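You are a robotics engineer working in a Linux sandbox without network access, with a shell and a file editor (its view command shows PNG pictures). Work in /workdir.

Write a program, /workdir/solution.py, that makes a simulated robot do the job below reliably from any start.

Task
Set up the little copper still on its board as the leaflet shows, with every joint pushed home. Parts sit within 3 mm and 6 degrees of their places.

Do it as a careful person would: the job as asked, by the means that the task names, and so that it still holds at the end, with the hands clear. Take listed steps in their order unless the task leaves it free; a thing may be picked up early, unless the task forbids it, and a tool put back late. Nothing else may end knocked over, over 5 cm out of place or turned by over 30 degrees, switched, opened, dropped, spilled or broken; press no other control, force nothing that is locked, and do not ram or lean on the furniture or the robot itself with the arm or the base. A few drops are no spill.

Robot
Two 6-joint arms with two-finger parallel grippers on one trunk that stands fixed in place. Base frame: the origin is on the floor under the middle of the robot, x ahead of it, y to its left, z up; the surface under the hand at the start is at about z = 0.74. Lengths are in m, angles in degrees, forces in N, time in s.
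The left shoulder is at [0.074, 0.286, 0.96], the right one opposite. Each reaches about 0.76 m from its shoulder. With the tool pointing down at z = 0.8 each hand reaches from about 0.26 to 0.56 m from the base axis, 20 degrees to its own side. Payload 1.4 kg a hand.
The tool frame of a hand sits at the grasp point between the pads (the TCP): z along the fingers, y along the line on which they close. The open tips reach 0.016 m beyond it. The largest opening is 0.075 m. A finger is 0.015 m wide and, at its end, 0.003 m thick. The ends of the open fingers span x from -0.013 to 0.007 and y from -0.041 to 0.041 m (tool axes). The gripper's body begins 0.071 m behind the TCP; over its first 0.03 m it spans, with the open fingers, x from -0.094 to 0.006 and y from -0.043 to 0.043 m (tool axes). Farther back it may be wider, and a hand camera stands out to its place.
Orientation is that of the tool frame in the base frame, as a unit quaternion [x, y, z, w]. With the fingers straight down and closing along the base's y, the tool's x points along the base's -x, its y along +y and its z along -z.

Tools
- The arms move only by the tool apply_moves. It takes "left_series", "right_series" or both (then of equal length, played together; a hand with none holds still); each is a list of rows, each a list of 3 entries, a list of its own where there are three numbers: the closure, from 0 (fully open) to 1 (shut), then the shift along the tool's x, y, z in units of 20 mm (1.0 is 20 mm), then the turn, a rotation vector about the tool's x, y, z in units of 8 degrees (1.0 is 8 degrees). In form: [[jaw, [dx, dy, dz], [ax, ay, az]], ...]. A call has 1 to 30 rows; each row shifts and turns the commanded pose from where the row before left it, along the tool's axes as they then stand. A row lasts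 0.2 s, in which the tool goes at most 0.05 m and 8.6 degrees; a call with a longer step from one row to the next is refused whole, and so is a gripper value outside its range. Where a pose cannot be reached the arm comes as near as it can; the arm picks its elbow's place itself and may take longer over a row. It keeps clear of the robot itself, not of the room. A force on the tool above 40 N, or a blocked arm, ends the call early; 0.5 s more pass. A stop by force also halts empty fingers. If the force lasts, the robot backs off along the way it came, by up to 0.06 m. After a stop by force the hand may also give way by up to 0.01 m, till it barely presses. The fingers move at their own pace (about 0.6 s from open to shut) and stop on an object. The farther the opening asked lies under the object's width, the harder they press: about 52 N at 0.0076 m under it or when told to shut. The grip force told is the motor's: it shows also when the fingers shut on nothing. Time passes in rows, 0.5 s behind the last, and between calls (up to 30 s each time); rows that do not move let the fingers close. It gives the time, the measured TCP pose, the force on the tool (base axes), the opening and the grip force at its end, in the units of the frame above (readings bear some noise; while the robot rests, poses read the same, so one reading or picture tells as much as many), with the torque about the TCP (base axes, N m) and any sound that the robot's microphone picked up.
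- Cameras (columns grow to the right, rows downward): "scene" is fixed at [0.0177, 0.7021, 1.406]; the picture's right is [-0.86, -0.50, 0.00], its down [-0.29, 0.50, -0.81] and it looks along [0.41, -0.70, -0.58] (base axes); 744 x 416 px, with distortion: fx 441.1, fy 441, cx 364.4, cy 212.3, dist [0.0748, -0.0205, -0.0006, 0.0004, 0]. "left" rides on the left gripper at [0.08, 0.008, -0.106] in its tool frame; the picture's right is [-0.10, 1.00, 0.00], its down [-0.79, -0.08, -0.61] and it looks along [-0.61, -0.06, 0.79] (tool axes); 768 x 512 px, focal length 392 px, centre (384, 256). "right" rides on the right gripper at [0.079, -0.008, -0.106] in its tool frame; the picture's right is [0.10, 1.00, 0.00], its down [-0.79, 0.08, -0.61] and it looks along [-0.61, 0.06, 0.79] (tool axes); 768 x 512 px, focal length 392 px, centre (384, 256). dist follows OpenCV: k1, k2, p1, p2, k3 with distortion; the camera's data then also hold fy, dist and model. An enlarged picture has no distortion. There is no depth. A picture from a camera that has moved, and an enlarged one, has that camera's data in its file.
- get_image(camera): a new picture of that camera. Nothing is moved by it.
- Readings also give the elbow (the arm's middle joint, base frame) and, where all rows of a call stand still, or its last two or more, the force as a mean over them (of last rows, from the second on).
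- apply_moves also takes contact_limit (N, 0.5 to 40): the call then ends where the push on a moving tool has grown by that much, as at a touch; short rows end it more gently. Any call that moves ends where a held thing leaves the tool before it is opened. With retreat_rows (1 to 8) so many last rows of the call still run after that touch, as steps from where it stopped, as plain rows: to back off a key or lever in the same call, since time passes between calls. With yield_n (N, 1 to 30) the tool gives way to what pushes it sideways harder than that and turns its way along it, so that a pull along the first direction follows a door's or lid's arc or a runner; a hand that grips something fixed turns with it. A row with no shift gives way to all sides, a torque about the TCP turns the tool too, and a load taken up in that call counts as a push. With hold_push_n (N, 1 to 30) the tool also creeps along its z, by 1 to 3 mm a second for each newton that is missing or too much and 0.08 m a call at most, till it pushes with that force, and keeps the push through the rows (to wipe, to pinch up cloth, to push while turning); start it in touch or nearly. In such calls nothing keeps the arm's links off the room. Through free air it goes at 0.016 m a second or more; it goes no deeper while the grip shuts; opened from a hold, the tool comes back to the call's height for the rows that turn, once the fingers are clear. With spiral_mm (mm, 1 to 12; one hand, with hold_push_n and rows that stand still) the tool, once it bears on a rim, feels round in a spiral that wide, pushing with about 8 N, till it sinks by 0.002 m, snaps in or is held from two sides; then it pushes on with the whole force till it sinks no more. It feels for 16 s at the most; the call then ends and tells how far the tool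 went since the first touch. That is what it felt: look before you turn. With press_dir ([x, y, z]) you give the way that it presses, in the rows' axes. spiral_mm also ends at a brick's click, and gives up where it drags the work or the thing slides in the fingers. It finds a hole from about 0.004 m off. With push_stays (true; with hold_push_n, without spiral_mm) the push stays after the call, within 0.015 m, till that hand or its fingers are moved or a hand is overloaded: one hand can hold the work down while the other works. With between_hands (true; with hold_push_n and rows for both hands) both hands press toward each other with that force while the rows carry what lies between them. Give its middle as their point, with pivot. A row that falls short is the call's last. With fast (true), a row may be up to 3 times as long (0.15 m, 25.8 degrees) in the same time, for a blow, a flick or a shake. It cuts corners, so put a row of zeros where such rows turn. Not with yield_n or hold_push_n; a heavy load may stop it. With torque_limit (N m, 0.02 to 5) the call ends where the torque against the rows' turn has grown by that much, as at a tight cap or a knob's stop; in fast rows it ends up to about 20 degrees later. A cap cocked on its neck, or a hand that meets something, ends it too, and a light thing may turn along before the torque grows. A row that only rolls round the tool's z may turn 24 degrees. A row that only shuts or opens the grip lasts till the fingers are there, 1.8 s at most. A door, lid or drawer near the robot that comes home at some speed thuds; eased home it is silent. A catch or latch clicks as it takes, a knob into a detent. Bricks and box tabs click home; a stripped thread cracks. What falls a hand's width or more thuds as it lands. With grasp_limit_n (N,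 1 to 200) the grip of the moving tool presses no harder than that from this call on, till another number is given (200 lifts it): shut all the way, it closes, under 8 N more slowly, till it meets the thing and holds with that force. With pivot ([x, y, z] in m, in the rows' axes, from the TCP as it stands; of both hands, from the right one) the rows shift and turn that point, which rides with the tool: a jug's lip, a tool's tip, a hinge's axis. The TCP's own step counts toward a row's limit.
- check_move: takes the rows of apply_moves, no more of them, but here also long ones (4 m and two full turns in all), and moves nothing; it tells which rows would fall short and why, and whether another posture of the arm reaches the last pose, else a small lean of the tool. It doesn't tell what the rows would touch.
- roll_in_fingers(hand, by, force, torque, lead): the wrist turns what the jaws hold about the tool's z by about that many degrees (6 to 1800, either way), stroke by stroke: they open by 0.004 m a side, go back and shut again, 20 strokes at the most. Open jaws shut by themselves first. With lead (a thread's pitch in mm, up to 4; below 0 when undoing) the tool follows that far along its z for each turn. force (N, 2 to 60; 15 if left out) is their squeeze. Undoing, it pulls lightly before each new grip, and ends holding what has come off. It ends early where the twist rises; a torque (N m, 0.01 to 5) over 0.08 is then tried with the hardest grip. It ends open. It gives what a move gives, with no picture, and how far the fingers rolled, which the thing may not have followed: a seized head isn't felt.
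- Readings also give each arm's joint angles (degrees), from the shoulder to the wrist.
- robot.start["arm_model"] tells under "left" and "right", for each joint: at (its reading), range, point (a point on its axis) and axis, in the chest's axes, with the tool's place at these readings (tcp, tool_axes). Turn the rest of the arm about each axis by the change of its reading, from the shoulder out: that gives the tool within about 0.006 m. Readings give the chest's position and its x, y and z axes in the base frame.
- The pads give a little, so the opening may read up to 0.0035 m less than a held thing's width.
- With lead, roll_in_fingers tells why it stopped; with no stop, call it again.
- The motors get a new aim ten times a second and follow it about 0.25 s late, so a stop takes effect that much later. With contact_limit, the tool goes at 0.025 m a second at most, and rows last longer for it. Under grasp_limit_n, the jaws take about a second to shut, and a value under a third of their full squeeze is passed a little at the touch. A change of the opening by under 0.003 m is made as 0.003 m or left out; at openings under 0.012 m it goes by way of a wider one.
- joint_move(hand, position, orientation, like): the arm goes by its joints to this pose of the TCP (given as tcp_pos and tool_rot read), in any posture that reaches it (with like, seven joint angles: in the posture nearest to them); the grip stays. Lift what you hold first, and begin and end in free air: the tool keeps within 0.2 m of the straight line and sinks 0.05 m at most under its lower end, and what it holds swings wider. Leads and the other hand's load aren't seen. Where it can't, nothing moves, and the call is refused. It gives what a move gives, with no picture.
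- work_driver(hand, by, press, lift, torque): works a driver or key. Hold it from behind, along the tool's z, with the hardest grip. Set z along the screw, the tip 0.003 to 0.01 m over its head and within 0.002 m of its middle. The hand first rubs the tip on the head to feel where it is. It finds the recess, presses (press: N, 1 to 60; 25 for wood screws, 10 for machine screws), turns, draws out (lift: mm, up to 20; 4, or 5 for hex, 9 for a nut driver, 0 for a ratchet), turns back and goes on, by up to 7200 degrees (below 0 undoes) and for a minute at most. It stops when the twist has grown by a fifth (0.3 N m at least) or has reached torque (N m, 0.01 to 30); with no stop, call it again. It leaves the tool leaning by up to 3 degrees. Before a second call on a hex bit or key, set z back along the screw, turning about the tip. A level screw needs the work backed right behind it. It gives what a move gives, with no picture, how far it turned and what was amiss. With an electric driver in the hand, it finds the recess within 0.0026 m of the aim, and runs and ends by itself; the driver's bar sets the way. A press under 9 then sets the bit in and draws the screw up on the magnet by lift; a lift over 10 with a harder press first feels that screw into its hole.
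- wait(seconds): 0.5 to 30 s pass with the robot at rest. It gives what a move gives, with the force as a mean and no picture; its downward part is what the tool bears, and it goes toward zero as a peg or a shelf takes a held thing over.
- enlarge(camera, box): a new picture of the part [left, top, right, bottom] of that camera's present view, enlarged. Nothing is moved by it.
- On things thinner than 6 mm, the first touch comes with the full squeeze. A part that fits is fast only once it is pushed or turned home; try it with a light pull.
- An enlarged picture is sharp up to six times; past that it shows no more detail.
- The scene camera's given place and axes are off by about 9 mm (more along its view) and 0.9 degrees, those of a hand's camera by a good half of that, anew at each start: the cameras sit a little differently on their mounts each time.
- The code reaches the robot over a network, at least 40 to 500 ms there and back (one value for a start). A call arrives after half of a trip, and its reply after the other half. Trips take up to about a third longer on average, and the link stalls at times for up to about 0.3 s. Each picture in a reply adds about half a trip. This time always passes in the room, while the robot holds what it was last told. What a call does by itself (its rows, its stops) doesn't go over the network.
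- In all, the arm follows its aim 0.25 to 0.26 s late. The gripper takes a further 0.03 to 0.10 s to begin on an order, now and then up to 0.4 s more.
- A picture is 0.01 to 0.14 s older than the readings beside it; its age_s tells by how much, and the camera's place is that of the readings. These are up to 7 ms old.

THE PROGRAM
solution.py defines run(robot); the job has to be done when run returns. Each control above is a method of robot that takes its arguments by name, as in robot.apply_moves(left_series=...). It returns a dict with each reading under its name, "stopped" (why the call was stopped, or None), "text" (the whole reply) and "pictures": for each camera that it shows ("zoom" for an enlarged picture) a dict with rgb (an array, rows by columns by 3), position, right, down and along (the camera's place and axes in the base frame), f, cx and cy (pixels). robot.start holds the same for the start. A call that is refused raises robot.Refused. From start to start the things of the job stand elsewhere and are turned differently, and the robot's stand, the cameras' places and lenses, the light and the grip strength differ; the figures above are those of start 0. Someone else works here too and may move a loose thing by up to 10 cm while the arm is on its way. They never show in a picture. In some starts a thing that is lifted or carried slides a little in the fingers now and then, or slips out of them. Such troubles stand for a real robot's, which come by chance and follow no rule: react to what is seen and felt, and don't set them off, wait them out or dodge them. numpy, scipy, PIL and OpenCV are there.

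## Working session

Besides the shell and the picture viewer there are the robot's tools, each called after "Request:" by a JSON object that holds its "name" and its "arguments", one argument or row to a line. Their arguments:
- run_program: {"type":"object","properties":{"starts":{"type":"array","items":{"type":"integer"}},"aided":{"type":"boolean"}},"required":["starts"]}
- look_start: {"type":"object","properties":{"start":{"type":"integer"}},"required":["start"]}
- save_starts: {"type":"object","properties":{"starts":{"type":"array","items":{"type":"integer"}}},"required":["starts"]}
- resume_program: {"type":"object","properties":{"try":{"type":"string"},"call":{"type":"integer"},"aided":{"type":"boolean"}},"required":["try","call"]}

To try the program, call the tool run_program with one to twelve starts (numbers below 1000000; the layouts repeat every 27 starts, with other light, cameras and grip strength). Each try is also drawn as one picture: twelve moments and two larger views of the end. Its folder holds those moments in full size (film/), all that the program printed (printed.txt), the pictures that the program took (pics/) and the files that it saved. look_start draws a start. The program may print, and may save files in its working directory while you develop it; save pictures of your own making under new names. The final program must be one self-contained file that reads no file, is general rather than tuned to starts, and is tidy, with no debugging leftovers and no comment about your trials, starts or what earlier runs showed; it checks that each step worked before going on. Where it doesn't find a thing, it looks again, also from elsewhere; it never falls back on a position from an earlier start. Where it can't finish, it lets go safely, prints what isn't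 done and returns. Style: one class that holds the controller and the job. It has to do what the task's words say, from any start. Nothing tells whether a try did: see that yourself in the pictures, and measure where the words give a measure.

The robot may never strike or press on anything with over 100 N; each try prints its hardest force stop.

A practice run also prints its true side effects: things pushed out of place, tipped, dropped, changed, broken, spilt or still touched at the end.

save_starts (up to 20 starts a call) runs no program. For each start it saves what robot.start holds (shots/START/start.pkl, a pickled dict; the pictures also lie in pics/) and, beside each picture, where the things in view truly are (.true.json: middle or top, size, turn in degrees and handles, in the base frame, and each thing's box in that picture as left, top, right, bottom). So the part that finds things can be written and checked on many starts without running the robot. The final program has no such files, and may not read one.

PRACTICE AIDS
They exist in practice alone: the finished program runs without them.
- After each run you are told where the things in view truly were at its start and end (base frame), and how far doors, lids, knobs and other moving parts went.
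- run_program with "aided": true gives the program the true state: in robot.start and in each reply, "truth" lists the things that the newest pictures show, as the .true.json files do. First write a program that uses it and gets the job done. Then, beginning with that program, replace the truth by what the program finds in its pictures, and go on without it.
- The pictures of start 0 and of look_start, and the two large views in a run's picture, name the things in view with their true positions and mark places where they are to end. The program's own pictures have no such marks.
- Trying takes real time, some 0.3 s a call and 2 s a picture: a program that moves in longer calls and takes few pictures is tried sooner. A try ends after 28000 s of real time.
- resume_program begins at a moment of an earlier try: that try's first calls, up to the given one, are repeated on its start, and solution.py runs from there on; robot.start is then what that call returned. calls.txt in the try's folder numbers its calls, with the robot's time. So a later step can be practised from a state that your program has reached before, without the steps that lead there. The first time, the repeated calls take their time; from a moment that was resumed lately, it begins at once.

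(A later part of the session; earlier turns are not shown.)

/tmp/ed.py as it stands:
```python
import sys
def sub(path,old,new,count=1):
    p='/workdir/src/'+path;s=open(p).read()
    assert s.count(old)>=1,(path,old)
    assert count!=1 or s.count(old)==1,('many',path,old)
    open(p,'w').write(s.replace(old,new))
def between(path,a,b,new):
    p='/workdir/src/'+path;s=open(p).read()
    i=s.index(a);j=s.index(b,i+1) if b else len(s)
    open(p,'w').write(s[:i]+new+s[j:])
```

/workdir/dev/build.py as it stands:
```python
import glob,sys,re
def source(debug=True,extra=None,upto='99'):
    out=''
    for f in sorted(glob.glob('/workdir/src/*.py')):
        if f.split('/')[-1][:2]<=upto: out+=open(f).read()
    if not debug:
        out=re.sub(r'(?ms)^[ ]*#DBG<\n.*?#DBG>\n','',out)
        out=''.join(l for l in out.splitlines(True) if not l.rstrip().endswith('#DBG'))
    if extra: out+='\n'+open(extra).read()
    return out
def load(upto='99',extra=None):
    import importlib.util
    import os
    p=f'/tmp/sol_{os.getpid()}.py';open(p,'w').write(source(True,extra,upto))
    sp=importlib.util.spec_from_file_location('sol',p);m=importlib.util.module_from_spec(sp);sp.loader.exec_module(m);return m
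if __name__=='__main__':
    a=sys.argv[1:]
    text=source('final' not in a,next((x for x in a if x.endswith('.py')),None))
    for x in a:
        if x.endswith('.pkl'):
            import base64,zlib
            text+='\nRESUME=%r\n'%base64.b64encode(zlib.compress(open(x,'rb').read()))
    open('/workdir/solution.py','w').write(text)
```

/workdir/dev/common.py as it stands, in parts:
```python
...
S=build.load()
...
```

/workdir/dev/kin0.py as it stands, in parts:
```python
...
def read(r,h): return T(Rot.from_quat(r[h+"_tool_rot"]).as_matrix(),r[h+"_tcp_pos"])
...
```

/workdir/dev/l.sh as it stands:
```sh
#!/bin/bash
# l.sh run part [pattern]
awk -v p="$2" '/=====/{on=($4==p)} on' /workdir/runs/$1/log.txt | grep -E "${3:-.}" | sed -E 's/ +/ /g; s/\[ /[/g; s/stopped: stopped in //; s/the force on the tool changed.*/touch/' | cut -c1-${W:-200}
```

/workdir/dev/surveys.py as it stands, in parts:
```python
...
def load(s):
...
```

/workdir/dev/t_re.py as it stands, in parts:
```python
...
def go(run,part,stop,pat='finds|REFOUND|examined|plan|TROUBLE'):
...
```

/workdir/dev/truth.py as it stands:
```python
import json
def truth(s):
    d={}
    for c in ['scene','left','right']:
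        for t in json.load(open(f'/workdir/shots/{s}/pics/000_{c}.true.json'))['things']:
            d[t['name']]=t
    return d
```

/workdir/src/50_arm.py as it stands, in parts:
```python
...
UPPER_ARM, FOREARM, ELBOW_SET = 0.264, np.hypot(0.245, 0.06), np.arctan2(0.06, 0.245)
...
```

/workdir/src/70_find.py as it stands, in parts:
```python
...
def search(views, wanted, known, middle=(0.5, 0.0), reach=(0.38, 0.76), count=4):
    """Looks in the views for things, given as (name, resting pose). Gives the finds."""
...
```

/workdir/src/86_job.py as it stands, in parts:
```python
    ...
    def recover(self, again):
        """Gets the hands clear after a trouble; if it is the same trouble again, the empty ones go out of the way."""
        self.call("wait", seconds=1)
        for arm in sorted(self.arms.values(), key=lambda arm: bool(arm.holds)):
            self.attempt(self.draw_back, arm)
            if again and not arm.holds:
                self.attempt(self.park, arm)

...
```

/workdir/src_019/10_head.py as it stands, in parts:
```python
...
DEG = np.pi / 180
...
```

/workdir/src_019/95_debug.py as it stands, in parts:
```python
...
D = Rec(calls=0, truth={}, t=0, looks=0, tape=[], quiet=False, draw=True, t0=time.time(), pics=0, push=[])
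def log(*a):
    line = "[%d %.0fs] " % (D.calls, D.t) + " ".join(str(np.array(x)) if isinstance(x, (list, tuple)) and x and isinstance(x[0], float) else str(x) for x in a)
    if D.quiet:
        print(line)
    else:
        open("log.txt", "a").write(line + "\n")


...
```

```bash
cd /workdir; grep -E "plan|TROUBLE|REFOUND|gripped|released|on the pads|in hand|grip change" runs/023_start33/log.txt | cut -c1-230 | head -50
```

```text
[774 0s] plan thermometer right seat cost 8.26 grasp [-7.  0. 20.] w 14 pad [-3.   -0.05 15.  ] tilt 67 q [ 12.  81.  54. -23.  76.  84.] -> [ 42.  28. 101. -17.  75.  83.] goal [0.44 0.17 0.96] lean 0
[787 1107s] gripped thermometer width 10.0 of 13.5 [ 1.92  0.31  1.59  6.06 -8.66 -0.64]
[789 1109s] in hand thermometer 0.20/182 0.57/160 0.49/160 0.46/198 0.53/202 0.37/161 0.48/178 0.27/153 0.45/142 [ -1.11  -1.15  -4.46  15.59 -16.8    0.04]
[789 1109s]       grip change [-0.33 -0.08 -0.28] [ 2.5  -0.75 -0.11] sd [0.78 0.23 1.13] [0.93 4.91 0.99] TRUE(789) thermometer rel [-310.62  275.92] z [22. 59.] tilt 25 yaw -169.0 est [-310.55  274.52] lean 19.9
[789 1109s] on the pads [-3.   -0.05 15.  ] -> [-0.31  2.29 15.34]
[789 1109s] plan thermometer right table cost 6.60 grasp [-7.  0. 20.] w 14 pad [-0.31  2.29 15.34] tilt 67 q [ 12.  76.  57. -22.  77.  84.] -> [48. 39. 99. 28. 94.  8.] goal [ 0.35 -0.01  0.75] lean 90
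[792 1118s] in hand thermometer 0.57/158 0.57/158 0.50/147 0.42/157 0.46/164 0.45/161 0.51/148 0.49/156 0.40/181 [-0.72 -0.06  1.12  0.12 -0.04  0.34]
[792 1118s]       grip change [-0.29 -0.06  0.43] [0.14 0.   0.27] sd [0.99 0.51 1.43] [1.78 4.94 1.54] TRUE(792) thermometer rel [ 77.86 151.64] z [30. 71.] tilt 94 yaw -149.0 est [ 77.31 151.69] lean 90.1
[797 1128s] TROUBLE advance the thermometer has slid in the fingers
[798 1130s] plan thermometer right seat cost 1.80 grasp [ 0.   0.  18.5] w 30 pad [-3.  0.  9.] tilt 7 q [ 50.  43.  95.  40.  83. -84.] -> [ 48.  35. 113. -65.  79.   0.] goal [0.44 0.17 0.96] lean 0
[801 1138s] TROUBLE advance the thermometer is not where it was
[825 1203s] REFOUND thermometer [336.35 -21.11 753.58] lean 88 TRUE(825) thermometer rel [ 92.27 160.72] z [-2. 32.] tilt 90 yaw -141.0 est [ 92.7 161.1] lean 88.1
[825 1203s] plan thermometer right seat cost 1.85 grasp [ 0.   0.  18.5] w 30 pad [-3.  0.  9.] tilt 3 q [ 53.  40. 101.  34.  88. -78.] -> [ 52.  32. 111. -55.  93.  -1.] goal [0.44 0.17 0.96] lean 0
[837 1226s] gripped thermometer width 28.6 of 30.0 [ 0.9   0.25  1.37 -0.07 -3.1  -1.97]
[839 1228s] in hand thermometer 0.61/321 0.60/319 0.51/316 0.62/324 0.56/309 0.51/317 0.51/312 0.52/313 0.56/310 [ 1.24  0.42 -0.66  0.02  2.35  0.67]
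[839 1228s]       grip change [ 0.99  0.29 -0.33] [0.01 2.02 0.15] sd [0.79 0.27 0.94] [2.5  1.21 1.44] TRUE(839) thermometer rel [ 91.14 159.87] z [34. 67.] tilt 90 yaw -140.0 est [ 91.36 160.92] lean 90.8
[839 1228s] on the pads [-3.  0.  9.] -> [-2.39  0.24 10.66]
[839 1228s] plan thermometer right seat cost 1.31 grasp [ 0.   0.  18.5] w 30 pad [-2.39  0.24 10.66] tilt 3 q [ 53.  36.  99.  41.  89. -78.] -> [ 52.  33. 113. -60.  94.  -1.] goal [0.44 0.17 0.96] lean 0
[850 1249s]       grip change [ 0.66 -0.02 -0.74] [0.   0.13 0.22] sd [0.2  0.12 0.24] [2.52 0.36 0.42] TRUE(850) thermometer rel [-42.43  -0.1 ] z [251. 276.] tilt 1 yaw 132.0 est [-42.04   0.27] lean 0.0
[858 1254s]       grip change [-0.02 -0.03  0.05] [-0.01 -0.11 -0.  ] sd [0.19 0.1  0.22] [2.53 0.34 0.33] TRUE(858) thermometer rel [-42.57  -1.09] z [251. 276.] tilt 1 yaw 132.0 est [-43.3  -0. ] lean 0.4
[868 1263s]       grip change [ 0.12 -0.03 -0.08] [-0.   -0.1  -0.02] sd [0.19 0.1  0.23] [2.55 0.33 0.3 ] TRUE(868) thermometer rel [-44.41   0.18] z [233. 258.] tilt 1 yaw 132.0 est [-44.2    0.53] lean 0.6
[884 1278s]       grip change [ 0.08 -0.03 -0.08] [-0.   -0.04 -0.13] sd [0.27 0.15 0.3 ] [1.25 0.41 0.42] TRUE(884) thermometer rel [-43.42   0.04] z [216. 241.] tilt 2 yaw 131.0 est [-42.68   0.55] lean 1.4
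[890 1282s] released off [-0.1  -0.05  0.26] [-0.05  0.03  0.24] TRUE(890) thermometer rel [-43.42   0.04] z [216. 240.] tilt 0 yaw 131.0 est [-42.76   0.17] lean 0.3
```

```bash
cd /workdir; cat src/50_arm.py; python3 dev/build.py runs/021_start31/state_dome.pkl
```

```text
# ---------------------------------------------------------------- arms

SIDE = {"left": 1, "right": -1}
OTHER = {"left": "right", "right": "left"}
JOINT_LOW = np.array([-148, -88, 2, -88, 2, -118]) * DEG
JOINT_HIGH = np.array([173, 118, 175, 88, 178, 118]) * DEG
UPPER_ARM, FOREARM, ELBOW_SET = 0.264, np.hypot(0.245, 0.06), np.arctan2(0.06, 0.245)
WRIST_LINK = 0.074
WRIST_TO_TCP = np.array([0.044, 0.0, 0.1663])
TOOL_AHEAD = np.array([[0.0, 0, 1], [0, 1, 0], [-1, 0, 0]])
FOLDED = np.array([0, -15, 80, 70, 90, 0]) * DEG
PARKED = np.array([-55, -10, 90, 70, 90, 0]) * DEG
FULL_OPENING, SHUT = 0.075, 2.5 * MM
FAR = 0.03
LOCAL_ERROR = spread(0.55 * MM, 0.13 * DEG)
HAND_BALLS = MM * np.array(
    [(x, y, -73, 19) for x in (-81, -57, -33, -9) for y in (-30, -10, 10, 30)] + [(-82, 0, -95, 24)]
    + [(-44, 0, z, 37) for z in (-105, -135)] + [(x, 0, -121, 13) for x in (0, 20, 40, 60)]
    + [(83, y, -116, 22) for y in (-13, 13)], float)
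LINK_BALLS = np.array([(t, 0.05) for t in np.arange(0, 1.01, 0.2)] + [(t, 0.045) for t in np.arange(1.2, 2.01, 0.2)]
                      + [(2.5, 0.042), (3, 0.042), (4, 0.045)])


def arm_foot(hand):
    return np.array([0.06, 0.3 * SIDE[hand], 0.96])


def bearing(hand, point):
    """Direction and distance of a point, in plan, from the foot of an arm."""
    offset = np.asarray(point)[..., :2] - arm_foot(hand)[:2]
    return np.arctan2(offset[..., 1], offset[..., 0]), norm(offset)


def tool_axes(heading, tilt, roll=0.0):
    """The tool leaning by tilt from straight down, its fingers toward heading."""
    return rot(2, heading) @ rot(1, np.pi / 2 - tilt) @ TOOL_AHEAD @ rot(2, roll)


def forward(hand, q):
    """For joint angles q: the tool's pose, and the places of shoulder, elbow, forearm end, wrist and wrist motor."""
    side = SIDE[hand]
    plane = rot(2, -side * q[..., 0])
    fore = q[..., 1] + q[..., 2] - ELBOW_SET
    pitch = q[..., 1] + q[..., 2] + q[..., 3] - np.pi / 2
    joints = [arm_foot(hand) + 0.02 * plane[..., 0]]
    for length, angle in ((UPPER_ARM, q[..., 1]), (FOREARM, fore), (WRIST_LINK, pitch + np.pi / 2), (0.06, pitch)):
        joints.append(joints[-1] + length * (np.sin(angle)[..., None] * plane[..., 0] + np.cos(angle)[..., None] * UP))
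    axes = plane @ rot(1, pitch) @ rot(2, side * (q[..., 4] - np.pi / 2)) @ rot(0, -side * q[..., 5]) @ TOOL_AHEAD
    return pose(axes, joints[3] + axes @ WRIST_TO_TCP), np.stack(joints, -2)


def backward(hand, tool):
    """Joint angles for tool poses, and the room (radians) left to the nearest limit; below 0 is out of reach."""
    side = SIDE[hand]
    wrist = tool[..., :3, 3] - tool[..., :3, :3] @ WRIST_TO_TCP - arm_foot(hand)
    heading = np.arctan2(wrist[..., 1], wrist[..., 0])
    a = rot(2, -heading) @ tool[..., :3, :3] @ TOOL_AHEAD.T
    pitch = wrap(np.arctan2(-a[..., 2, 0], a[..., 0, 0]) - np.pi / 2) + np.pi / 2
    sway, roll = np.arcsin(np.clip(a[..., 1, 0], -1, 1)), np.arctan2(-a[..., 1, 2], a[..., 1, 1])
    x = norm(wrist[..., :2]) - 0.02 - WRIST_LINK * np.cos(pitch)
    z = wrist[..., 2] + WRIST_LINK * np.sin(pitch)
    cos = (x * x + z * z - UPPER_ARM ** 2 - FOREARM ** 2) / (2 * UPPER_ARM * FOREARM)
    bend = np.arccos(np.clip(cos, -1, 1))
    upper = np.arctan2(x, z) - np.arctan2(FOREARM * np.sin(bend), UPPER_ARM + FOREARM * np.cos(bend))
    elbow = bend + ELBOW_SET
    q = np.stack([-side * heading, upper, elbow, pitch - upper - elbow + np.pi / 2, np.pi / 2 + side * sway, -side * roll], -1)
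    room = np.minimum(q - JOINT_LOW, JOINT_HIGH - q).min(-1)
    room = np.minimum(room, np.minimum(bend / 3, (70 * DEG - abs(sway))))
    room = np.minimum(room, (norm(wrist[..., :2]) - 0.05) * 5)
    return q, np.where(abs(cos) < 1, room, -1.0)


def fault_slopes(hand, q):
    """How far the tool is off its reading for each of an arm's possible faults, at their likely size."""
    tool, joints = forward(hand, q)
    tip, foot, axes = tool[..., :3, 3], arm_foot(hand), np.moveaxis(tool[..., :3, :3], -1, 0)
    shoulder, elbow, forearm, wrist, motor = np.moveaxis(joints, -2, 0)
    across = rot(2, -SIDE[hand] * q[..., 0])[..., 1]
    hinges = [(UP, foot, 0.5), (across, shoulder, 1.0), (across, elbow, 0.6), (across, forearm, 2.6),
              (unit(motor - wrist), wrist, 1.5), (axes[2], wrist, 1.6)]
    hinges += [(axis, foot, 0.8) for axis in np.eye(3)] + [(axis, tip, 0.4) for axis in axes]
    slides = [(axis, 7.0) for axis in np.eye(3)] + [(axis, 2.5) for axis in axes]
    columns = [np.concatenate([np.cross(axis, tip - point), axis + 0 * tip], -1) * size * DEG for axis, point, size in hinges]
    columns += [np.concatenate([axis + 0 * tip, 0 * tip], -1) * size * MM for axis, size in slides]
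    return np.stack(columns, -1)


def likeness(q, spell, sightings):
    """How much of the error that the faults leave unexplained a posture shares with sighted ones.

    A spell is a time with the same load, in which the error is more alike.
    """
    apart = (np.square(q[..., None, :] - np.reshape([s.q for s in sightings], (-1, 6))) * (1, 1, 1, 1, 1, 0.3)).sum(-1)
    return np.exp(-apart / 0.5) * np.array([1 + 2 * (s.spell == spell) for s in sightings])


def learn_faults(arm):
    """Regresses the arm's error on all the sightings of its true pose."""
    if arm.sightings:
        arm.slopes = np.vstack([fault_slopes(arm.hand, s.q) for s in arm.sightings])
        alike = np.array([likeness(s.q, s.spell, arm.sightings) for s in arm.sightings])
        noise = block_diag(*[s.noise for s in arm.sightings])
        arm.gain = np.linalg.inv(arm.slopes @ arm.slopes.T + np.kron(alike, LOCAL_ERROR) + noise)
        arm.weights = arm.gain @ np.concatenate([s.error for s in arm.sightings])


def pose_error(arm, q):
    """The expected step from the tool's pose as read to its true pose."""
    local = likeness(q, arm.spell, arm.sightings) @ arm.weights.reshape(-1, 6) @ LOCAL_ERROR
    return fault_slopes(arm.hand, q) @ (arm.slopes.T @ arm.weights) + local


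def pose_doubt(arm, q):
    slopes = fault_slopes(arm.hand, q)
    shared = slopes @ arm.slopes.T + np.kron(likeness(q, arm.spell, arm.sightings), LOCAL_ERROR)
    return slopes @ slopes.T + 3 * LOCAL_ERROR - shared @ arm.gain @ shared.T + spread(0.6 * MM, 0.15 * DEG)


def sighting(q, spell, reading, tool):
    """What the pictures alone told of a fitted tool's error."""
    sharp = np.linalg.inv(tool.cov)
    noise = np.linalg.inv(sharp - np.linalg.inv(tool.prior) + np.linalg.inv(spread(0.05, 10 * DEG)))
    error = difference(tool.mean, reading) + noise @ sharp @ difference(tool.pose, tool.mean)
    return Rec(q=q, spell=spell, error=error, noise=noise + spread(0.25 * MM, 0.07 * DEG))


def true_tool(arm, q):
    return nudged(forward(arm.hand, q)[0], pose_error(arm, q))


def order_for(arm, tool):
    """The pose to command so that the tool truly gets to these poses, its joint angles and their room."""
    order = tool
    for _ in range(2):
        order = nudged(tool, -pose_error(arm, backward(arm.hand, order)[0]))
    return (order, *backward(arm.hand, order))


def strain(q, room):
    """A cost for postures near a limit or with a far turned wrist."""
    cost = 2 * np.clip(1 - room / (14 * DEG), 0, 1) ** 2 + 4 * np.clip(1 - room / (2.5 * DEG), 0, 1)
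    cost = cost + 0.5 * (q[..., 4] - np.pi / 2) ** 2 + 0.12 * q[..., 5] ** 2
    return np.where((room > 0.3 * DEG) & (abs(q[..., 0]) < 105 * DEG), cost, np.inf)


def hand_pieces(tool, opening):
    """The hand as (shape name, pose) pairs."""
    return [("finger+", tool @ pose(position=(0, opening / 2, 0))),
            ("finger-", tool @ pose(position=(0, -opening / 2, 0))), ("palm", tool), ("lens", tool)]


@lru_cache(None)
def finger_points():
    points = []
    for z in (16, 13, 9, 5, 0, -6, -12, -19, -26, -33, -41, -49, -58):
        back, front, inner, outer = (np.interp(-z, -np.array(FINGER)[:, 0], column) for column in np.array(FINGER).T[1:])
        across = np.linspace(back, front, 2 + int((front - back) / (6 if z > -10 else 12)))
        points += [(x, y, z) for x in across for y in (inner, outer)]
    return np.array(points) * MM


def hand_balls(opening):
    """The hand as balls in the tool's frame, rows of x, y, z and radius; those of the fingers are points."""
    finger = np.c_[finger_points() + (0, opening / 2, 0), np.zeros(len(finger_points()))]
    return np.vstack([HAND_BALLS, finger, finger * (1, -1, 1, 1)])


def link_balls(hand, q):
    """The arm's links as balls: first those of the upper arm."""
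    joints = forward(hand, q)[1]
    share = np.array([np.interp(LINK_BALLS[:, 0], range(5), column) for column in np.eye(5)]).T
    centres = share @ joints
    return np.concatenate([centres, np.broadcast_to(LINK_BALLS[:, 1:], centres.shape[:-1] + (1,))], -1)


def arm_balls(hand, q, tool, opening, every):
    """A whole arm as balls, with only some of the fingers' points."""
    fingers = hand_balls(opening)[len(HAND_BALLS)::every]
    return np.concatenate([placed_balls(tool, np.vstack([HAND_BALLS, fingers])), link_balls(hand, q)], -2)


def placed_balls(frames, balls):
    centres = apply(frames, balls[:, :3])
    return np.concatenate([centres, np.broadcast_to(balls[:, 3:], centres.shape[:-1] + (1,))], -1)


def gap_to_things(balls, things):
    """The least gap (up to FAR) between each set of balls and the things, which are (name, pose) pairs."""
    flat = balls.reshape(-1, 4)
    gap, low, high = np.full(len(flat), FAR), flat[:, :3].min(0), flat[:, :3].max(0)
    for name, frame in things:
        shape = shape_of(name)
        middle = apply(frame, shape.middle[None])[0]
        if norm(middle - np.clip(middle, low, high)) < shape.radius + FAR + flat[:, 3].max():
            local = apply(inverse(frame), flat[:, :3])
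            near = np.flatnonzero(np.maximum(shape.low - local, local - shape.high).max(1) < FAR + flat[:, 3])
            if len(near):
                gap[near] = np.minimum(gap[near], distance(shape, local[near]) - flat[near, 3])
    return gap.reshape(balls.shape[:-1]).min(-1)


def gap_to_table(balls):
    return (balls[..., 2] - balls[..., 3]).min(-1) - TABLE_Z


def gap_between(balls, others):
    """The least gap between each set of balls and the matching set of others."""
    gap = np.inf
    for ball in np.moveaxis(others[..., None, :], -3, 0):
        offset = balls[..., :3] - ball[..., :3]
        gap = np.minimum(gap, (np.sqrt(dot(offset, offset)) - balls[..., 3] - ball[..., 3]).min(-1))
    return gap


def hand_mask(view, opening, margin):
    """The pixels of a hand camera's view that its own hand covers."""
    mask = np.zeros(view.size[::-1], np.uint8)
    for name, frame in hand_pieces(view.carrier.pose, opening)[:2]:
        for piece in SHAPES[name]:
            cover(view, mask, apply(frame, np.array(piece[1]) * MM))
    for half, front in ((opening / MM / 2 + 25, -58), (52, -66)):
        palm = [(x, y, z) for x in (-96, 6) for y in (-half, half) for z in (-85, front)]
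        cover(view, mask, apply(view.carrier.pose, np.array(palm) * MM))
    return np.uint8(cv2.distanceTransform(1 - mask, cv2.DIST_L2, 3) <= margin * view.f / 0.11)


def reachable(hand, q):
    again, room = backward(hand, forward(hand, q)[0])
    return (room > 0) & (norm(again - q) < DEG)


def displaced(hand, q, offsets):
    """The postures that have the tool shifted by offsets; where that is out of reach, only the shoulder lifts."""
    moved, room = backward(hand, shifted(forward(hand, q)[0], offsets))
    return np.where(room[..., None] > 2 * DEG, moved, q - 2.2 * offsets[..., 2:] * np.eye(6)[1])


def through(postures):
    """Closely spaced postures on the straight legs through some."""
    legs = [np.linspace(a, b, 2 + int((abs(b - a).max() + norm(b[:3] - a[:3])) / (3 * DEG)))[1:]
            for a, b in zip(postures, postures[1:])]
    return np.vstack([postures[0], *legs])


def free_nodes(hand, ends, groups, test):
    """The two ends, and of the groups of postures those that can be reached and pass the test."""
    nodes = np.vstack(groups)
    nodes = nodes[reachable(hand, nodes)]
    return np.vstack([ends, nodes[test(nodes)]])


def shortest_way(nodes, test, weights):
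    """Postures that pass the test along a way over some of the nodes, from the first to the second, or None.

    The way is short, the more so near nodes of great weight. Legs that run near a failed posture are tried later.
    """
    scale = (1, 1, 1, 0.5, 0.5, 0.3)
    lengths, passed = norm((nodes[:, None] - nodes) * scale), np.eye(len(nodes), dtype=bool)
    costs = (lengths + lengths ** 2 + 0.05) * (weights[:, None] + weights)
    for _ in range(300):
        reach, before = dijkstra(costs, indices=1, return_predecessors=True)
        if np.isinf(reach[0]):
            break
        path = [0]
        while path[-1] != 1:
            path.append(before[path[-1]])
        for a, b in zip(path, path[1:]):
            leg = through(nodes[[a, b]])[1:]
            if not passed[a, b] and len(failed := leg[~test(leg)]):
                away = norm((nodes - failed[len(failed) // 2]) * scale)
                costs[((away[:, None] + away - lengths) * lengths < 0.008) & ~passed] *= 1.5
                costs[a, b] = costs[b, a] = 0
                break
            passed[a, b] = passed[b, a] = True
        else:
            return through(nodes[path])
    return None


def rows_for(poses, jaw):
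    """The rows of apply_moves that lead through commanded poses."""
    steps = inverse(poses[:-1]) @ poses[1:]
    return [[jaw, (step[:3, 3] / 0.02).tolist(), (rotvec(step[:3, :3]) / (8 * DEG)).tolist()] for step in steps]


def between(start, end, count):
    """Poses on the straight way from start to end, without start."""
    return nudged(start, np.outer(np.arange(1, count + 1) / count, difference(end, start)))


def paced(poses, pace, ease):
    """Poses, one for each row, along a way: no step is over pace, and the first and last steps are shorter."""
    steps = [difference(b, a) for a, b in zip(poses, poses[1:])]
    effort = np.r_[0, np.cumsum([max(norm(s[:3]) / pace, norm(s[3:]) / min(7 * DEG, 5 * pace), 1e-9) for s in steps])]
    count = int(np.ceil(effort[-1] + 2 * ease))
    speed = np.minimum(np.minimum(np.arange(1, count + 1), np.arange(count, 0, -1)) / (ease + 1), 1)
    at = np.interp(np.cumsum(speed) / speed.sum() * effort[-1], effort, np.arange(len(poses)))
    index = np.minimum(at.astype(int), len(steps) - 1)
    return np.concatenate([poses[:1], nudged(poses[index], np.array(steps)[index] * (at - index)[:, None])])
```

Request:
{"name": "resume_program", "arguments": {
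  "try": "021_start31",
  "call": 632,
  "aided": true
}}

```text
start 31: the program ran to its end; ended at 1259 s after 222 calls; force stops 0; side effects: none; picture: runs/024_start31/film.png
truly, at the start (base frame, m): still board middle [0.417, -0.097, 0.754], turned 95.0 degrees; spirit burner middle [0.552, -0.015, 0.758], turned 89.0 degrees; iron furnace middle [0.478, 0.136, 0.766], turned -73.0 degrees; copper boiler middle [0.474, 0.293, 0.778], turned 70.0 degrees; herb sieve middle [0.403, 0.448, 0.756], turned -143.0 degrees; copper dome middle [0.333, 0.236, 0.77], turned -33.0 degrees; tasting cup middle [0.509, -0.297, 0.761], turned -126.0 degrees; tub stand middle [0.633, -0.308, 0.772], turned -19.0 degrees; cooling tub middle [0.459, -0.573, 0.778], turned 141.0 degrees; copper worm middle [0.349, -0.28, 0.781], turned -165.0 degrees; swan neck middle [0.513, -0.412, 0.782], turned -168.0 degrees; thermometer middle [0.276, -0.44, 0.752], turned 66.0 degrees; thermometer holder middle [0.38, -0.475, 0.749], turned -90.0 degrees; pipe holder middle [0.514, -0.412, 0.759], turned -168.0 degrees
truly, at the end (base frame, m): still board middle [0.417, -0.097, 0.754], turned 95.0 degrees; spirit burner middle [0.423, -0.161, 0.775], turned 80.0 degrees; iron furnace middle [0.423, -0.162, 0.784], turned -112.0 degrees; copper boiler middle [0.424, -0.161, 0.838], turned 16.0 degrees; copper dome middle [0.423, -0.161, 0.898], turned -81.0 degrees; tasting cup middle [0.412, -0.032, 0.779], turned -83.0 degrees; tub stand middle [0.412, -0.031, 0.79], turned 95.0 degrees; cooling tub middle [0.412, -0.031, 0.852], turned -145.0 degrees; copper worm middle [0.412, -0.031, 0.867], turned -134.0 degrees; swan neck middle [0.418, -0.096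, 0.932], turned 95.0 degrees; thermometer middle [0.421, -0.14, 0.968], turned 129.0 degrees; thermometer holder middle [0.38, -0.475, 0.749], turned -90.0 degrees
The still is set up.
advance the dome has slid in the fingers
```

```bash
cd /workdir; grep -E "plan|TROUBLE|REFOUND|gripped|released|on the pads|stopped" runs/024_start31/log.txt | cut -c1-200 | head -14; echo; W=220 dev/l.sh 021_start31 dome "plan|TROUBLE|REFOUND|gripped|released|on the pads|stopped" | head -14; sed -n 640,652p runs/021_start31/calls.txt | cut -c1-200
```

```text
[632 0s] plan dome right seat cost 1.46 grasp [ 0.  0. 24.] w 60 pad [-3.  0.  6.] tilt 35 q [62. 64. 59. 21. 88. -2.] -> [ 21.   4. 123.  16.  91.   2.] goal [ 0.41 -0.17  0.87] lean 0
[642 955s] gripped dome width 59.8 of 60.0 [-0.07  0.2  -0.27 -2.65  0.08  1.13]
[644 957s] on the pads [-3.  0.  6.] -> [ 9.94  1.67 26.49]
[653 973s] TROUBLE advance the dome has slid in the fingers
[654 975s] plan dome right seat cost 1.46 grasp [ 0.  0. 24.] w 60 pad [-3.  0.  6.] tilt 35 q [63. 63. 60. 21. 88. -2.] -> [ 21.   4. 123.  16.  91.   2.] goal [ 0.41 -0.17  0.87] lean 0
[665 990s] gripped dome width 59.8 of 60.0 [ 0.52  0.08 -0.47 -7.44  1.76 -1.27]
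[667 992s] on the pads [-3.  0.  6.] -> [-3.62 -0.15  5.97]
[667 992s] plan dome right seat cost 1.42 grasp [ 0.  0. 24.] w 60 pad [-3.62 -0.15  5.97] tilt 34 q [63. 61. 56. 28. 88. -2.] -> [ 21.   5. 122.  18.  91.   2.] goal [ 0.41 -0.17  0.87] lean 0
[713 1049s] released off [-0.62 -0.16 -0.29] [ 0.11  0.1  -0.49] TRUE(713) dome rel [-64.28  -0.4 ] z [128. 189.] tilt 0 yaw -81.0 est [-65.49   0.05] lean 0.2
[713 1049s] plan neck right seat cost 2.42 grasp [-22.     0.    49.37] w 12 pad [-6.  0.  0.] tilt 0 q [-13.  64.  48.  67.  89. -23.] -> [ 21.  23.  83.  72.  89. 108.] goal [ 0.41 -0.1   0.9 ] lean
[729 1091s] gripped neck width 11.8 of 12.0 [-0.24 -0.1   0.33 -0.04 -1.37  1.4 ]
[731 1093s] on the pads [-6.  0.  0.] -> [-6.84 -0.27  0.81]
[731 1093s] plan neck right seat cost 2.63 grasp [-22.     0.    49.37] w 12 pad [-6.84 -0.27  0.81] tilt 0 q [-13.  62.  42.  73.  89. -23.] -> [ 22.  25.  81.  74.  91. 109.] goal [ 0.41 -0.1   0.9 
[767 1141s]    call apply_moves {'contact_limit': np.float64(8.0)} stopped: stopped in row 9 (right hand): the force on the tool changed by as much as was asked; the commanded pose now l | 

[632 931s] plan dome right seat cost 1.46 grasp [0. 0. 24.] w 60 pad [-3. 0. 6.] tilt 35 q [62. 64. 59. 21. 88. -2.] -> [21. 4. 123. 16. 91. 2.] goal [0.41 -0.17 0.87] lean 0
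[645 960s] gripped dome width 60.2 of 60.0 [-0.9 0.35 0.13 1.17 3.29 -0.99]
[646 963s] call apply_moves {} row 7 (right hand): the held thing left the tool; the commanded pose is now the measured one | 
[646 963s] TROUBLE advance the dome slipped out of the right hand
[690 1090s] call apply_moves {} row 9 (right hand): the held thing left the tool; the commanded pose is now the measured one | 
[690 1090s] TROUBLE advance the right arm met something on its way
[713 1130s] REFOUND dome [284.12 -103.07 781.97] lean 123 TRUE(713) dome rel [-13.79 140.74] z [-27. 79.] tilt 123 yaw 178.0 est [-13.79 141.79] lean 122.8
[713 1130s] plan dome right seat cost 5.76 grasp [0. 0. 24.] w 60 pad [-3. 0. 12.] tilt 56 q [16. 20. 164. -44. 45. -22.] -> [-7. 50. 90. 75. 25. 51.] goal [0.41 -0.17 0.87] lean 0
[725 1156s] gripped dome width 60.8 of 60.0 [-0.02 0.4 -0.38 0.37 7.74 -2.36]
[727 1158s] on the pads [-3. 0. 12.] -> [-2.71 -0.09 12.29]
[727 1158s] plan dome right seat cost 4.53 grasp [0. 0. 24.] w 60 pad [-2.71 -0.09 12.29] tilt 56 q [15. 6. 163. -29. 45. -21.] -> [-7. 50. 89. 74. 25. 52.] goal [0.41 -0.17 0.87] lean 0
[777 1226s] released off [-0.14 0.36 0.01] [0.3 -0.25 0.1 ] TRUE(777) dome rel [-64.28 -0.4 ] z [128. 189.] tilt 0 yaw -22.0 est [-65.33 -0.3 ] lean 0.1
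640 954.0 s apply_moves
641 955.2 s apply_moves
642 956.4 s apply_moves
643 957.6 s apply_moves
644 959.1 s apply_moves
645 960.2 s wait
646 963.1 s apply_moves
647 965.8 s apply_moves
648 972.5 s apply_moves
649 973.9 s apply_moves
650 975.7 s apply_moves
651 979.7 s apply_moves
652 979.8 s get_image
```

```bash
cd /workdir/dev; cat common.py | head -90; cat t_re.py
```

```text
import sys,json,glob,time,pickle,os; sys.path.insert(0,'/workdir/dev')
import numpy as np,cv2
import build
from truth import truth
S=build.load()
np.set_printoptions(precision=2,suppress=True,linewidth=170)
NAMES={'still board':'board','spirit burner':'burner','iron furnace':'furnace','copper boiler':'boiler','herb sieve':'sieve','copper dome':'dome','tasting cup':'cup','tub stand':'stand','cooling tub':'tub','copper worm':'worm','swan neck':'neck','thermometer':'thermometer','pipe holder':'pipe holder','thermometer holder':'block','leaflet':'leaflet'}
def pic(f):
    d=json.load(open(f[:-4]+'.json'));d['rgb']=cv2.imread(f)[...,::-1].copy();return d
def true_poses(s):
    out={}
    for n,t in truth(s).items():
        if n in NAMES and NAMES[n] in S.SHAPES:
            out[NAMES[n]]=S.standing(*t['centre'][:2],np.radians(t['yaw']),t['foot_top_z'][0]-.74)
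    return out
def tile(ims,cols,out):
    w=max(i.shape[1] for i in ims);h=max(i.shape[0] for i in ims)
    W=np.zeros((h*((len(ims)+cols-1)//cols),w*cols,3),np.uint8)
    for k,i in enumerate(ims): W[k//cols*h:k//cols*h+i.shape[0],k%cols*w:k%cols*w+i.shape[1]]=i
    cv2.imwrite(out,W)
class Fake:
    class Refused(Exception): pass
    def __init__(s,n): s.start=pickle.load(open(f'/workdir/shots/{n}/start.pkl','rb'))
class End(BaseException): pass
class Replay:
    """Gives the replies of an earlier try in order. loose: pictures are matched in order, other calls get the readings before the next picture."""
    class Refused(Exception): pass
    def __init__(s,run,stop=None,loose=False):
        s.dir=f'/workdir/runs/{run}';s.tape,start,pics=pickle.load(open(s.dir+'/tape.pkl','rb'))
        s.files=sorted(glob.glob(s.dir+'/pics/*.png'));s.k=0;s.stop=stop;s.loose=loose
        s.start=dict(start,pictures={c:dict(p,rgb=np.zeros((512,768,3),np.uint8)) for c,p in pics.items()})
        s.files=[f for f in s.files if not f.split('/')[-1].startswith('000')]
        s.number={};n=0
        for i,t in enumerate(s.tape):
            for c in t[2]['pictures']: s.number[i,c]=n;n+=1
        assert n==len(s.files),(n,len(s.files))
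    def reply(s,i):
        r=s.tape[i][2]
        return dict(r,pictures={c:dict(p,rgb=cv2.imread(s.files[s.number[i,c]])[...,::-1].copy()) for c,p in r['pictures'].items()})
    def __getattr__(s,name):
        def f(**a):
            if s.k>=len(s.tape) or (s.stop and s.k>=s.stop): raise End()
            if s.loose:
                j=next((j for j in range(s.k,len(s.tape)) if s.tape[j][0] in('get_image','enlarge')),None)
                if j is None: raise End()
                if name in('get_image','enlarge'): s.k=j+1;return s.reply(j)
                i=max([i for i in range(j) if s.tape[i][2].get('left_tcp_pos') is not None],default=None)
                return dict(s.start if i is None else s.tape[i][2],pictures={},stopped=None)
            if s.tape[s.k][0]!=name: print('DIVERGED at',s.k,name,s.tape[s.k][0]);raise End()
            s.k+=1;return s.reply(s.k-1)
        return f
def replay(run,stop=None,loose=False,draw=False):
    S.D.quiet=True;S.D.draw=draw;B=S.StillBuilder(Replay(run,stop,loose))
    try: B.work()
    except End: pass
    except Exception:
        import traceback;traceback.print_exc()
    return B
def state(run,name):
    import sys;sys.modules.setdefault('solution',S)
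    S.D.quiet=True;B=S.StillBuilder(Fake(0));st,S.D.truth,_,_=pickle.load(open(f'/workdir/runs/{run}/state_{name}.pkl','rb'));vars(B).update(st);return B
"""t_re.py run part stopCall: goes on from a saved state with the present code on the recorded replies."""
from common import *
import re
def go(run,part,stop,pat='finds|REFOUND|examined|plan|TROUBLE'):
    R=Replay(run,stop);B=S.StillBuilder(R);S.D.quiet=True;S.D.draw=False
    st,S.D.truth,R.k,_=pickle.load(open(f'/workdir/runs/{run}/state_{part}.pkl','rb'));vars(B).update(st);S.D.calls=R.k
    def log(*a):
        l=re.sub(r' +',' ',' '.join(str(x) for x in a)).replace('[ ','[')
        if re.search(pat,l): print(R.k,l[:240])
    S.log=log
    try: B.assemble()
    except End: pass
    return B
if __name__=='__main__': go(sys.argv[1],sys.argv[2],int(sys.argv[3]),*sys.argv[4:])
```

```bash
cd /workdir/dev; cat > mkstate.py <<'E'
"""mkstate.py run part stopCall out.pkl: the controller's state at a later call, for resuming."""
import sys,pickle
from t_re import *
B=go(sys.argv[1],sys.argv[2],int(sys.argv[3]),'plan|TROUBLE')
pickle.dump(({k:v for k,v in vars(B).items() if k!='robot'},S.D.truth,int(sys.argv[3]),0),open(sys.argv[4],'wb'))
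E
python3 mkstate.py 021_start31 dome 646 /tmp/st646.pkl
cat > x_recover.py <<'E'
_res=dbg_resume
def dbg_resume(B):
    r=_res(B)
    B.recover(False)
    return r
E
cd ..; python3 dev/build.py dev/x_recover.py /tmp/st646.pkl
```

```text
632 plan dome right seat cost 1.46 grasp [0. 0. 24.] w 60 pad [-3. 0. 6.] tilt 35 q [62. 64. 59. 21. 88. -2.] -> [21. 4. 123. 16. 91. 2.] goal [0.41 -0.17 0.87] lean 0
646 TROUBLE advance the dome slipped out of the right hand
```

Request:
{"name": "resume_program", "arguments": {
  "try": "021_start31",
  "call": 646,
  "aided": true
}}

```text
start 31: the program ran to its end; ended at 1330 s after 234 calls; force stops 0; side effects: none; picture: runs/025_start31/film.png
truly, at the start (base frame, m): still board middle [0.417, -0.097, 0.754], turned 95.0 degrees; spirit burner middle [0.552, -0.015, 0.758], turned 89.0 degrees; iron furnace middle [0.478, 0.136, 0.766], turned -73.0 degrees; copper boiler middle [0.474, 0.293, 0.778], turned 70.0 degrees; herb sieve middle [0.403, 0.448, 0.756], turned -143.0 degrees; copper dome middle [0.333, 0.236, 0.77], turned -33.0 degrees; tasting cup middle [0.509, -0.297, 0.761], turned -126.0 degrees; tub stand middle [0.633, -0.308, 0.772], turned -19.0 degrees; cooling tub middle [0.459, -0.573, 0.778], turned 141.0 degrees; copper worm middle [0.349, -0.28, 0.781], turned -165.0 degrees; swan neck middle [0.513, -0.412, 0.782], turned -168.0 degrees; thermometer middle [0.276, -0.44, 0.752], turned 66.0 degrees; thermometer holder middle [0.38, -0.475, 0.749], turned -90.0 degrees; pipe holder middle [0.514, -0.412, 0.759], turned -168.0 degrees
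truly, at the end (base frame, m): still board middle [0.417, -0.097, 0.754], turned 95.0 degrees; spirit burner middle [0.423, -0.162, 0.775], turned 80.0 degrees; iron furnace middle [0.423, -0.162, 0.784], turned -112.0 degrees; copper boiler middle [0.424, -0.161, 0.838], turned 16.0 degrees; copper dome middle [0.423, -0.162, 0.898], turned -80.0 degrees; tasting cup middle [0.412, -0.032, 0.779], turned -83.0 degrees; tub stand middle [0.412, -0.031, 0.79], turned 95.0 degrees; cooling tub middle [0.412, -0.031, 0.852], turned -145.0 degrees; copper worm middle [0.412, -0.031, 0.867], turned -134.0 degrees; swan neck middle [0.418, -0.096, 0.932], turned 95.0 degrees; thermometer middle [0.421, -0.14, 0.968], turned 139.0 degrees; thermometer holder middle [0.38, -0.475, 0.749], turned -90.0 degrees
The still is set up.
```

```bash
cd /workdir; grep -E "plan|TROUBLE|REFOUND|gripped|released|stopped|examined" runs/025_start31/log.txt | cut -c1-200 | head -8; cd dev; python3 - <<'E'
import pickle
t,_,_=pickle.load(open('../runs/025_start31/tape.pkl','rb'))
for c,a,r in t[:6]:
    print(c,a,r.get('t'),r.get('right_tcp_pos'),r.get('right_gripper_width'),r.get('stopped'),[ (x['foot_top_z'],x['tilt']) for x in r.get('truth') or [] if 'dome' in x['name']])
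E
```

```text
[674 1012s] examined dome 0.84/5916 picture 7 [332.16 233.51 770.52] lean 0 [0.33 0.23 0.77] 0
[674 1012s] REFOUND dome [332.21 233.51 739.97] lean 0 TRUE(674) dome rel [336.15  55.92] z [ 0. 61.] tilt 0 yaw -34.0 est [338.02  58.16] lean 0.0
[674 1012s] plan dome right seat cost 1.46 grasp [ 0.  0. 24.] w 60 pad [-3.  0.  6.] tilt 35 q [63. 63. 61. 20. 92.  4.] -> [ 21.   4. 123.  16.  92.   2.] goal [ 0.41 -0.17  0.87] lean 0
[690 1048s] gripped dome width 60.8 of 60.0 [ 0.06  0.71  0.27  0.75 -4.33 -2.86]
[692 1050s] plan dome right seat cost 1.40 grasp [ 0.  0. 24.] w 60 pad [-0.31 -0.27  4.05] tilt 35 q [63. 60. 59. 25. 93.  4.] -> [ 21.   5. 123.  16.  92.   2.] goal [ 0.41 -0.17  0.87] lean 0
[737 1106s] released off [-0.85  0.02 -0.1 ] [-0.01 -0.04 -0.1 ] TRUE(737) dome rel [-64.28  -0.4 ] z [128. 189.] tilt 0 yaw -80.0 est [-65.24   0.35] lean 0.2
[737 1106s] plan neck right seat cost 2.46 grasp [-22.     0.    49.37] w 12 pad [-6.  0.  0.] tilt 0 q [-13.  64.  48.  67.  89. -23.] -> [ 21.  23.  83.  72.  89. 108.] goal [ 0.41 -0.1   0.9 ] lean
[754 1152s] gripped neck width 11.8 of 12.0 [ 1.27  0.34  1.55 -1.33 -4.36  1.96]
wait {'seconds': 1} 963.8 [0.3139, 0.2508, 0.8192] 0.0602 None [([0.773, 0.834], 0)]
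apply_moves {'contact_limit': np.float64(6.965986563659909)} 966.7 [0.3132, 0.2501, 0.7862] 0.0602 None [([0.741, 0.803], 0)]
apply_moves {} 967.7 [0.3144, 0.252, 0.7873] 0.0749 None [([0.74, 0.801], 0)]
apply_moves {} 969.1 [0.3161, 0.2517, 0.7995] 0.0749 None [([0.74, 0.801], 0)]
apply_moves {} 972.2 [0.3198, 0.2497, 0.913] 0.0749 None [([0.74, 0.801], 0)]
apply_moves {} 978.9 [0.3192, -0.5145, 1.0842] 0.0749 None [([0.74, 0.801], 0)]
```

```bash
cd /workdir; python3 - <<'E'
import glob,re
for f in sorted(glob.glob('runs/01[7-9]_*/log.txt')+glob.glob('runs/02*/log.txt')):
    L=open(f).read().splitlines()
    for i,l in enumerate(L):
        m=re.search(r'plan (\w+) (\w+) (\w+) cost ([\d.]+) grasp (\[.*?\]) w.*? pad (\[.*?\]) tilt (\d+) q \[(.*?)\]',l)
        if m:
            q=[float(x) for x in m[8].split()]
            if q[2]<32:
                nxt=next((x for x in L[i+1:] if re.search('gripped|TROUBLE|released',x)),'')
                if 'gripped' in nxt or 'TROUBLE' in nxt: print(f.split('/')[1],m[1],m[3],m[4],re.sub(' +',' ',m[5]+m[6]),m[7],q[2],'|',re.sub(' +',' ',nxt)[:90])
E
```

```text
019_start6 thermometer seat 6.35 [-6. 0. 22.][-3. 0. 15.] 55 28.0 | [671 969s] TROUBLE advance the fingers met something on their way to the thermometer
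019_start6 thermometer seat 6.83 [ 0. 0. 21.][-3. 0. 15.] 55 13.0 | [685 989s] gripped thermometer width 28.4 of 30.0 [ 2.85 1.21 4.07 7.21 -14.02 -3.61]
019_start6 thermometer seat 8.66 [-6. 0. 22.][-3. 0. 15.] 55 26.0 | [707 1022s] TROUBLE advance the fingers met something on their way to the thermometer
019_start6 thermometer seat 10.06 [-6. 0. 22.][-3. 0. 12.] 55 13.0 | [718 1038s] TROUBLE advance the fingers met something on their way to the thermometer
019_start6 thermometer seat 11.22 [-6. 0. 22.][-3. 0. 15.] 55 13.0 | [731 1067s] gripped thermometer width 0.0 of 27.5 [ 1. 0.74 3.49 6.71 -1.09 -3.94]
019_start6 thermometer seat 12.78 [-6. 0. 22.][-3. 0. 12.] 55 13.0 | [737 1076s] TROUBLE advance the thermometer is not where it was
020_start6 thermometer seat 5.80 [ 0. 0. 21.][-3. 0. 15.] 55 13.0 | [660 957s] TROUBLE advance the fingers met something on their way to the thermometer
020_start6 thermometer seat 7.12 [ 0. 0. 21.][-3. 0. 15.] 55 13.0 | [679 982s] gripped thermometer width 28.3 of 30.0 [ 0.45 0.62 2.32 1.85 -5.42 0.6 ]
021_start33 thermometer seat 9.67 [-6. 0. 22.][-3. 0. 15.] 55 25.0 | [785 1105s] TROUBLE advance the right hand did not get to its place
021_start33 thermometer seat 11.57 [-6. 0. 22.][-3. 0. 15.] 55 29.0 | [805 1131s] gripped thermometer width 0.0 of 27.5 [-1.82 0.41 -3.34 -1.57 2.32 5.26]
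021_start33 thermometer seat 10.22 [ 0. 0. 21.][-3. 0. 15.] 55 13.0 | [815 1145s] TROUBLE advance the thermometer is not where it was
021_start33 thermometer seat 18.18 [-6. 0. 22.][-3. 0. 15.] 56 24.0 | [855 1206s] gripped thermometer width 28.1 of 27.5 [-1.1 0.53 -2.02 1.39 8.33 -0.3 ]
```

```bash
cd /workdir/dev; python3 - <<'E'
from ed import *
sub('50_arm.py','''    """A cost for postures near a limit or with a far turned wrist."""
    cost = 2 * np.clip(1 - room / (14 * DEG), 0, 1) ** 2 + 4 * np.clip(1 - room / (2.5 * DEG), 0, 1)
    cost = cost + 0.5''','''    """A cost for postures near a limit, with a straight elbow or with a far turned wrist."""
    cost = 2 * np.clip(1 - room / (14 * DEG), 0, 1) ** 2 + 4 * np.clip(1 - room / (2.5 * DEG), 0, 1)
    cost = cost + 6 * np.clip(1 - (q[..., 2] - ELBOW_SET) / (20 * DEG), 0, 1)
    cost = cost + 0.5''')
E
cat t_f6.py | head -30; python3 t_f6.py
```

```text
from common import *
import re
S.log=lambda *a:print(re.sub(r' +',' ',' '.join(str(x) for x in a))[:250])
print(sum(abs(g.width-.0135)<1e-5 for g in S.grasps_of('thermometer')))
for run in ('021_start33','020_start6','019_start6'):
    B=state(run,'thermometer');t=time.time();p=B.plan('thermometer');print(time.time()-t)
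56
plan thermometer right seat cost 8.26 grasp [-7. 0. 20.] w 14 pad [-3. -0.05 15. ] tilt 67 q [ 12. 81. 54. -23. 76. 84.] -> [ 42. 28. 101. -17. 75. 83.] goal [0.44 0.17 0.96] lean 0
5.112055063247681
plan thermometer right seat cost 8.25 grasp [-7. 0. 20.] w 14 pad [-3. -0.05 15. ] tilt 67 q [ 13. 80. 57. -25. 79. 83.] -> [ 44. 27. 104. -18. 82. 84.] goal [0.44 0.17 0.96] lean 0
5.23651123046875
plan thermometer right seat cost 8.24 grasp [-7. 0. 20.] w 14 pad [-3. -0.05 15. ] tilt 67 q [ 12. 81. 54. -23. 76. 84.] -> [ 43. 28. 101. -17. 76. 83.] goal [0.44 0.17 0.96] lean 0
4.839649677276611
```

```bash
cd /workdir; python3 dev/build.py runs/020_start6/state_thermometer.pkl
```

```text
(no output)
```

Request:
{"name": "resume_program", "arguments": {
  "try": "020_start6",
  "call": 644,
  "aided": true
}}

```text
start 6: the program ran to its end; ended at 1089 s after 100 calls; force stops 0; side effects: none; picture: runs/026_start6/film.png
truly, at the start (base frame, m): still board middle [0.397, 0.16, 0.754], turned -172.0 degrees; spirit burner middle [0.512, 0.47, 0.758], turned 137.0 degrees; iron furnace middle [0.337, 0.345, 0.766], turned 0.0 degrees; copper boiler middle [0.533, 0.334, 0.778], turned -81.0 degrees; herb sieve middle [0.61, 0.517, 0.756], turned 75.0 degrees; copper dome middle [0.483, 0.586, 0.77], turned -57.0 degrees; tasting cup middle [0.507, -0.362, 0.761], turned -134.0 degrees; tub stand middle [0.613, 0.069, 0.772], turned -50.0 degrees; cooling tub middle [0.551, -0.059, 0.778], turned -87.0 degrees; copper worm middle [0.322, -0.175, 0.781], turned -55.0 degrees; swan neck middle [0.494, -0.182, 0.782], turned 175.0 degrees; thermometer middle [0.741, -0.068, 0.752], turned -163.0 degrees; thermometer holder middle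 [0.38, -0.275, 0.749], turned -90.0 degrees; pipe holder middle [0.494, -0.182, 0.759], turned 175.0 degrees
truly, at the end (base frame, m): still board middle [0.397, 0.16, 0.754], turned -172.0 degrees; spirit burner middle [0.461, 0.169, 0.775], turned 95.0 degrees; iron furnace middle [0.461, 0.17, 0.784], turned -28.0 degrees; copper boiler middle [0.462, 0.169, 0.838], turned -101.0 degrees; copper dome middle [0.463, 0.169, 0.898], turned -114.0 degrees; tasting cup middle [0.333, 0.152, 0.779], turned -63.0 degrees; tub stand middle [0.333, 0.152, 0.79], turned 8.0 degrees; cooling tub middle [0.332, 0.152, 0.852], turned -58.0 degrees; copper worm middle [0.333, 0.152, 0.867], turned -21.0 degrees; swan neck middle [0.397, 0.161, 0.932], turned -172.0 degrees; thermometer middle [0.441, 0.166, 0.968], turned -139.0 degrees
The still is set up.
advance the thermometer has slid in the fingers
```

```bash
cd /workdir; cp -r src src_026; python3 dev/build.py; wc solution.py
```

```text
  2664  18149 143607 solution.py
```

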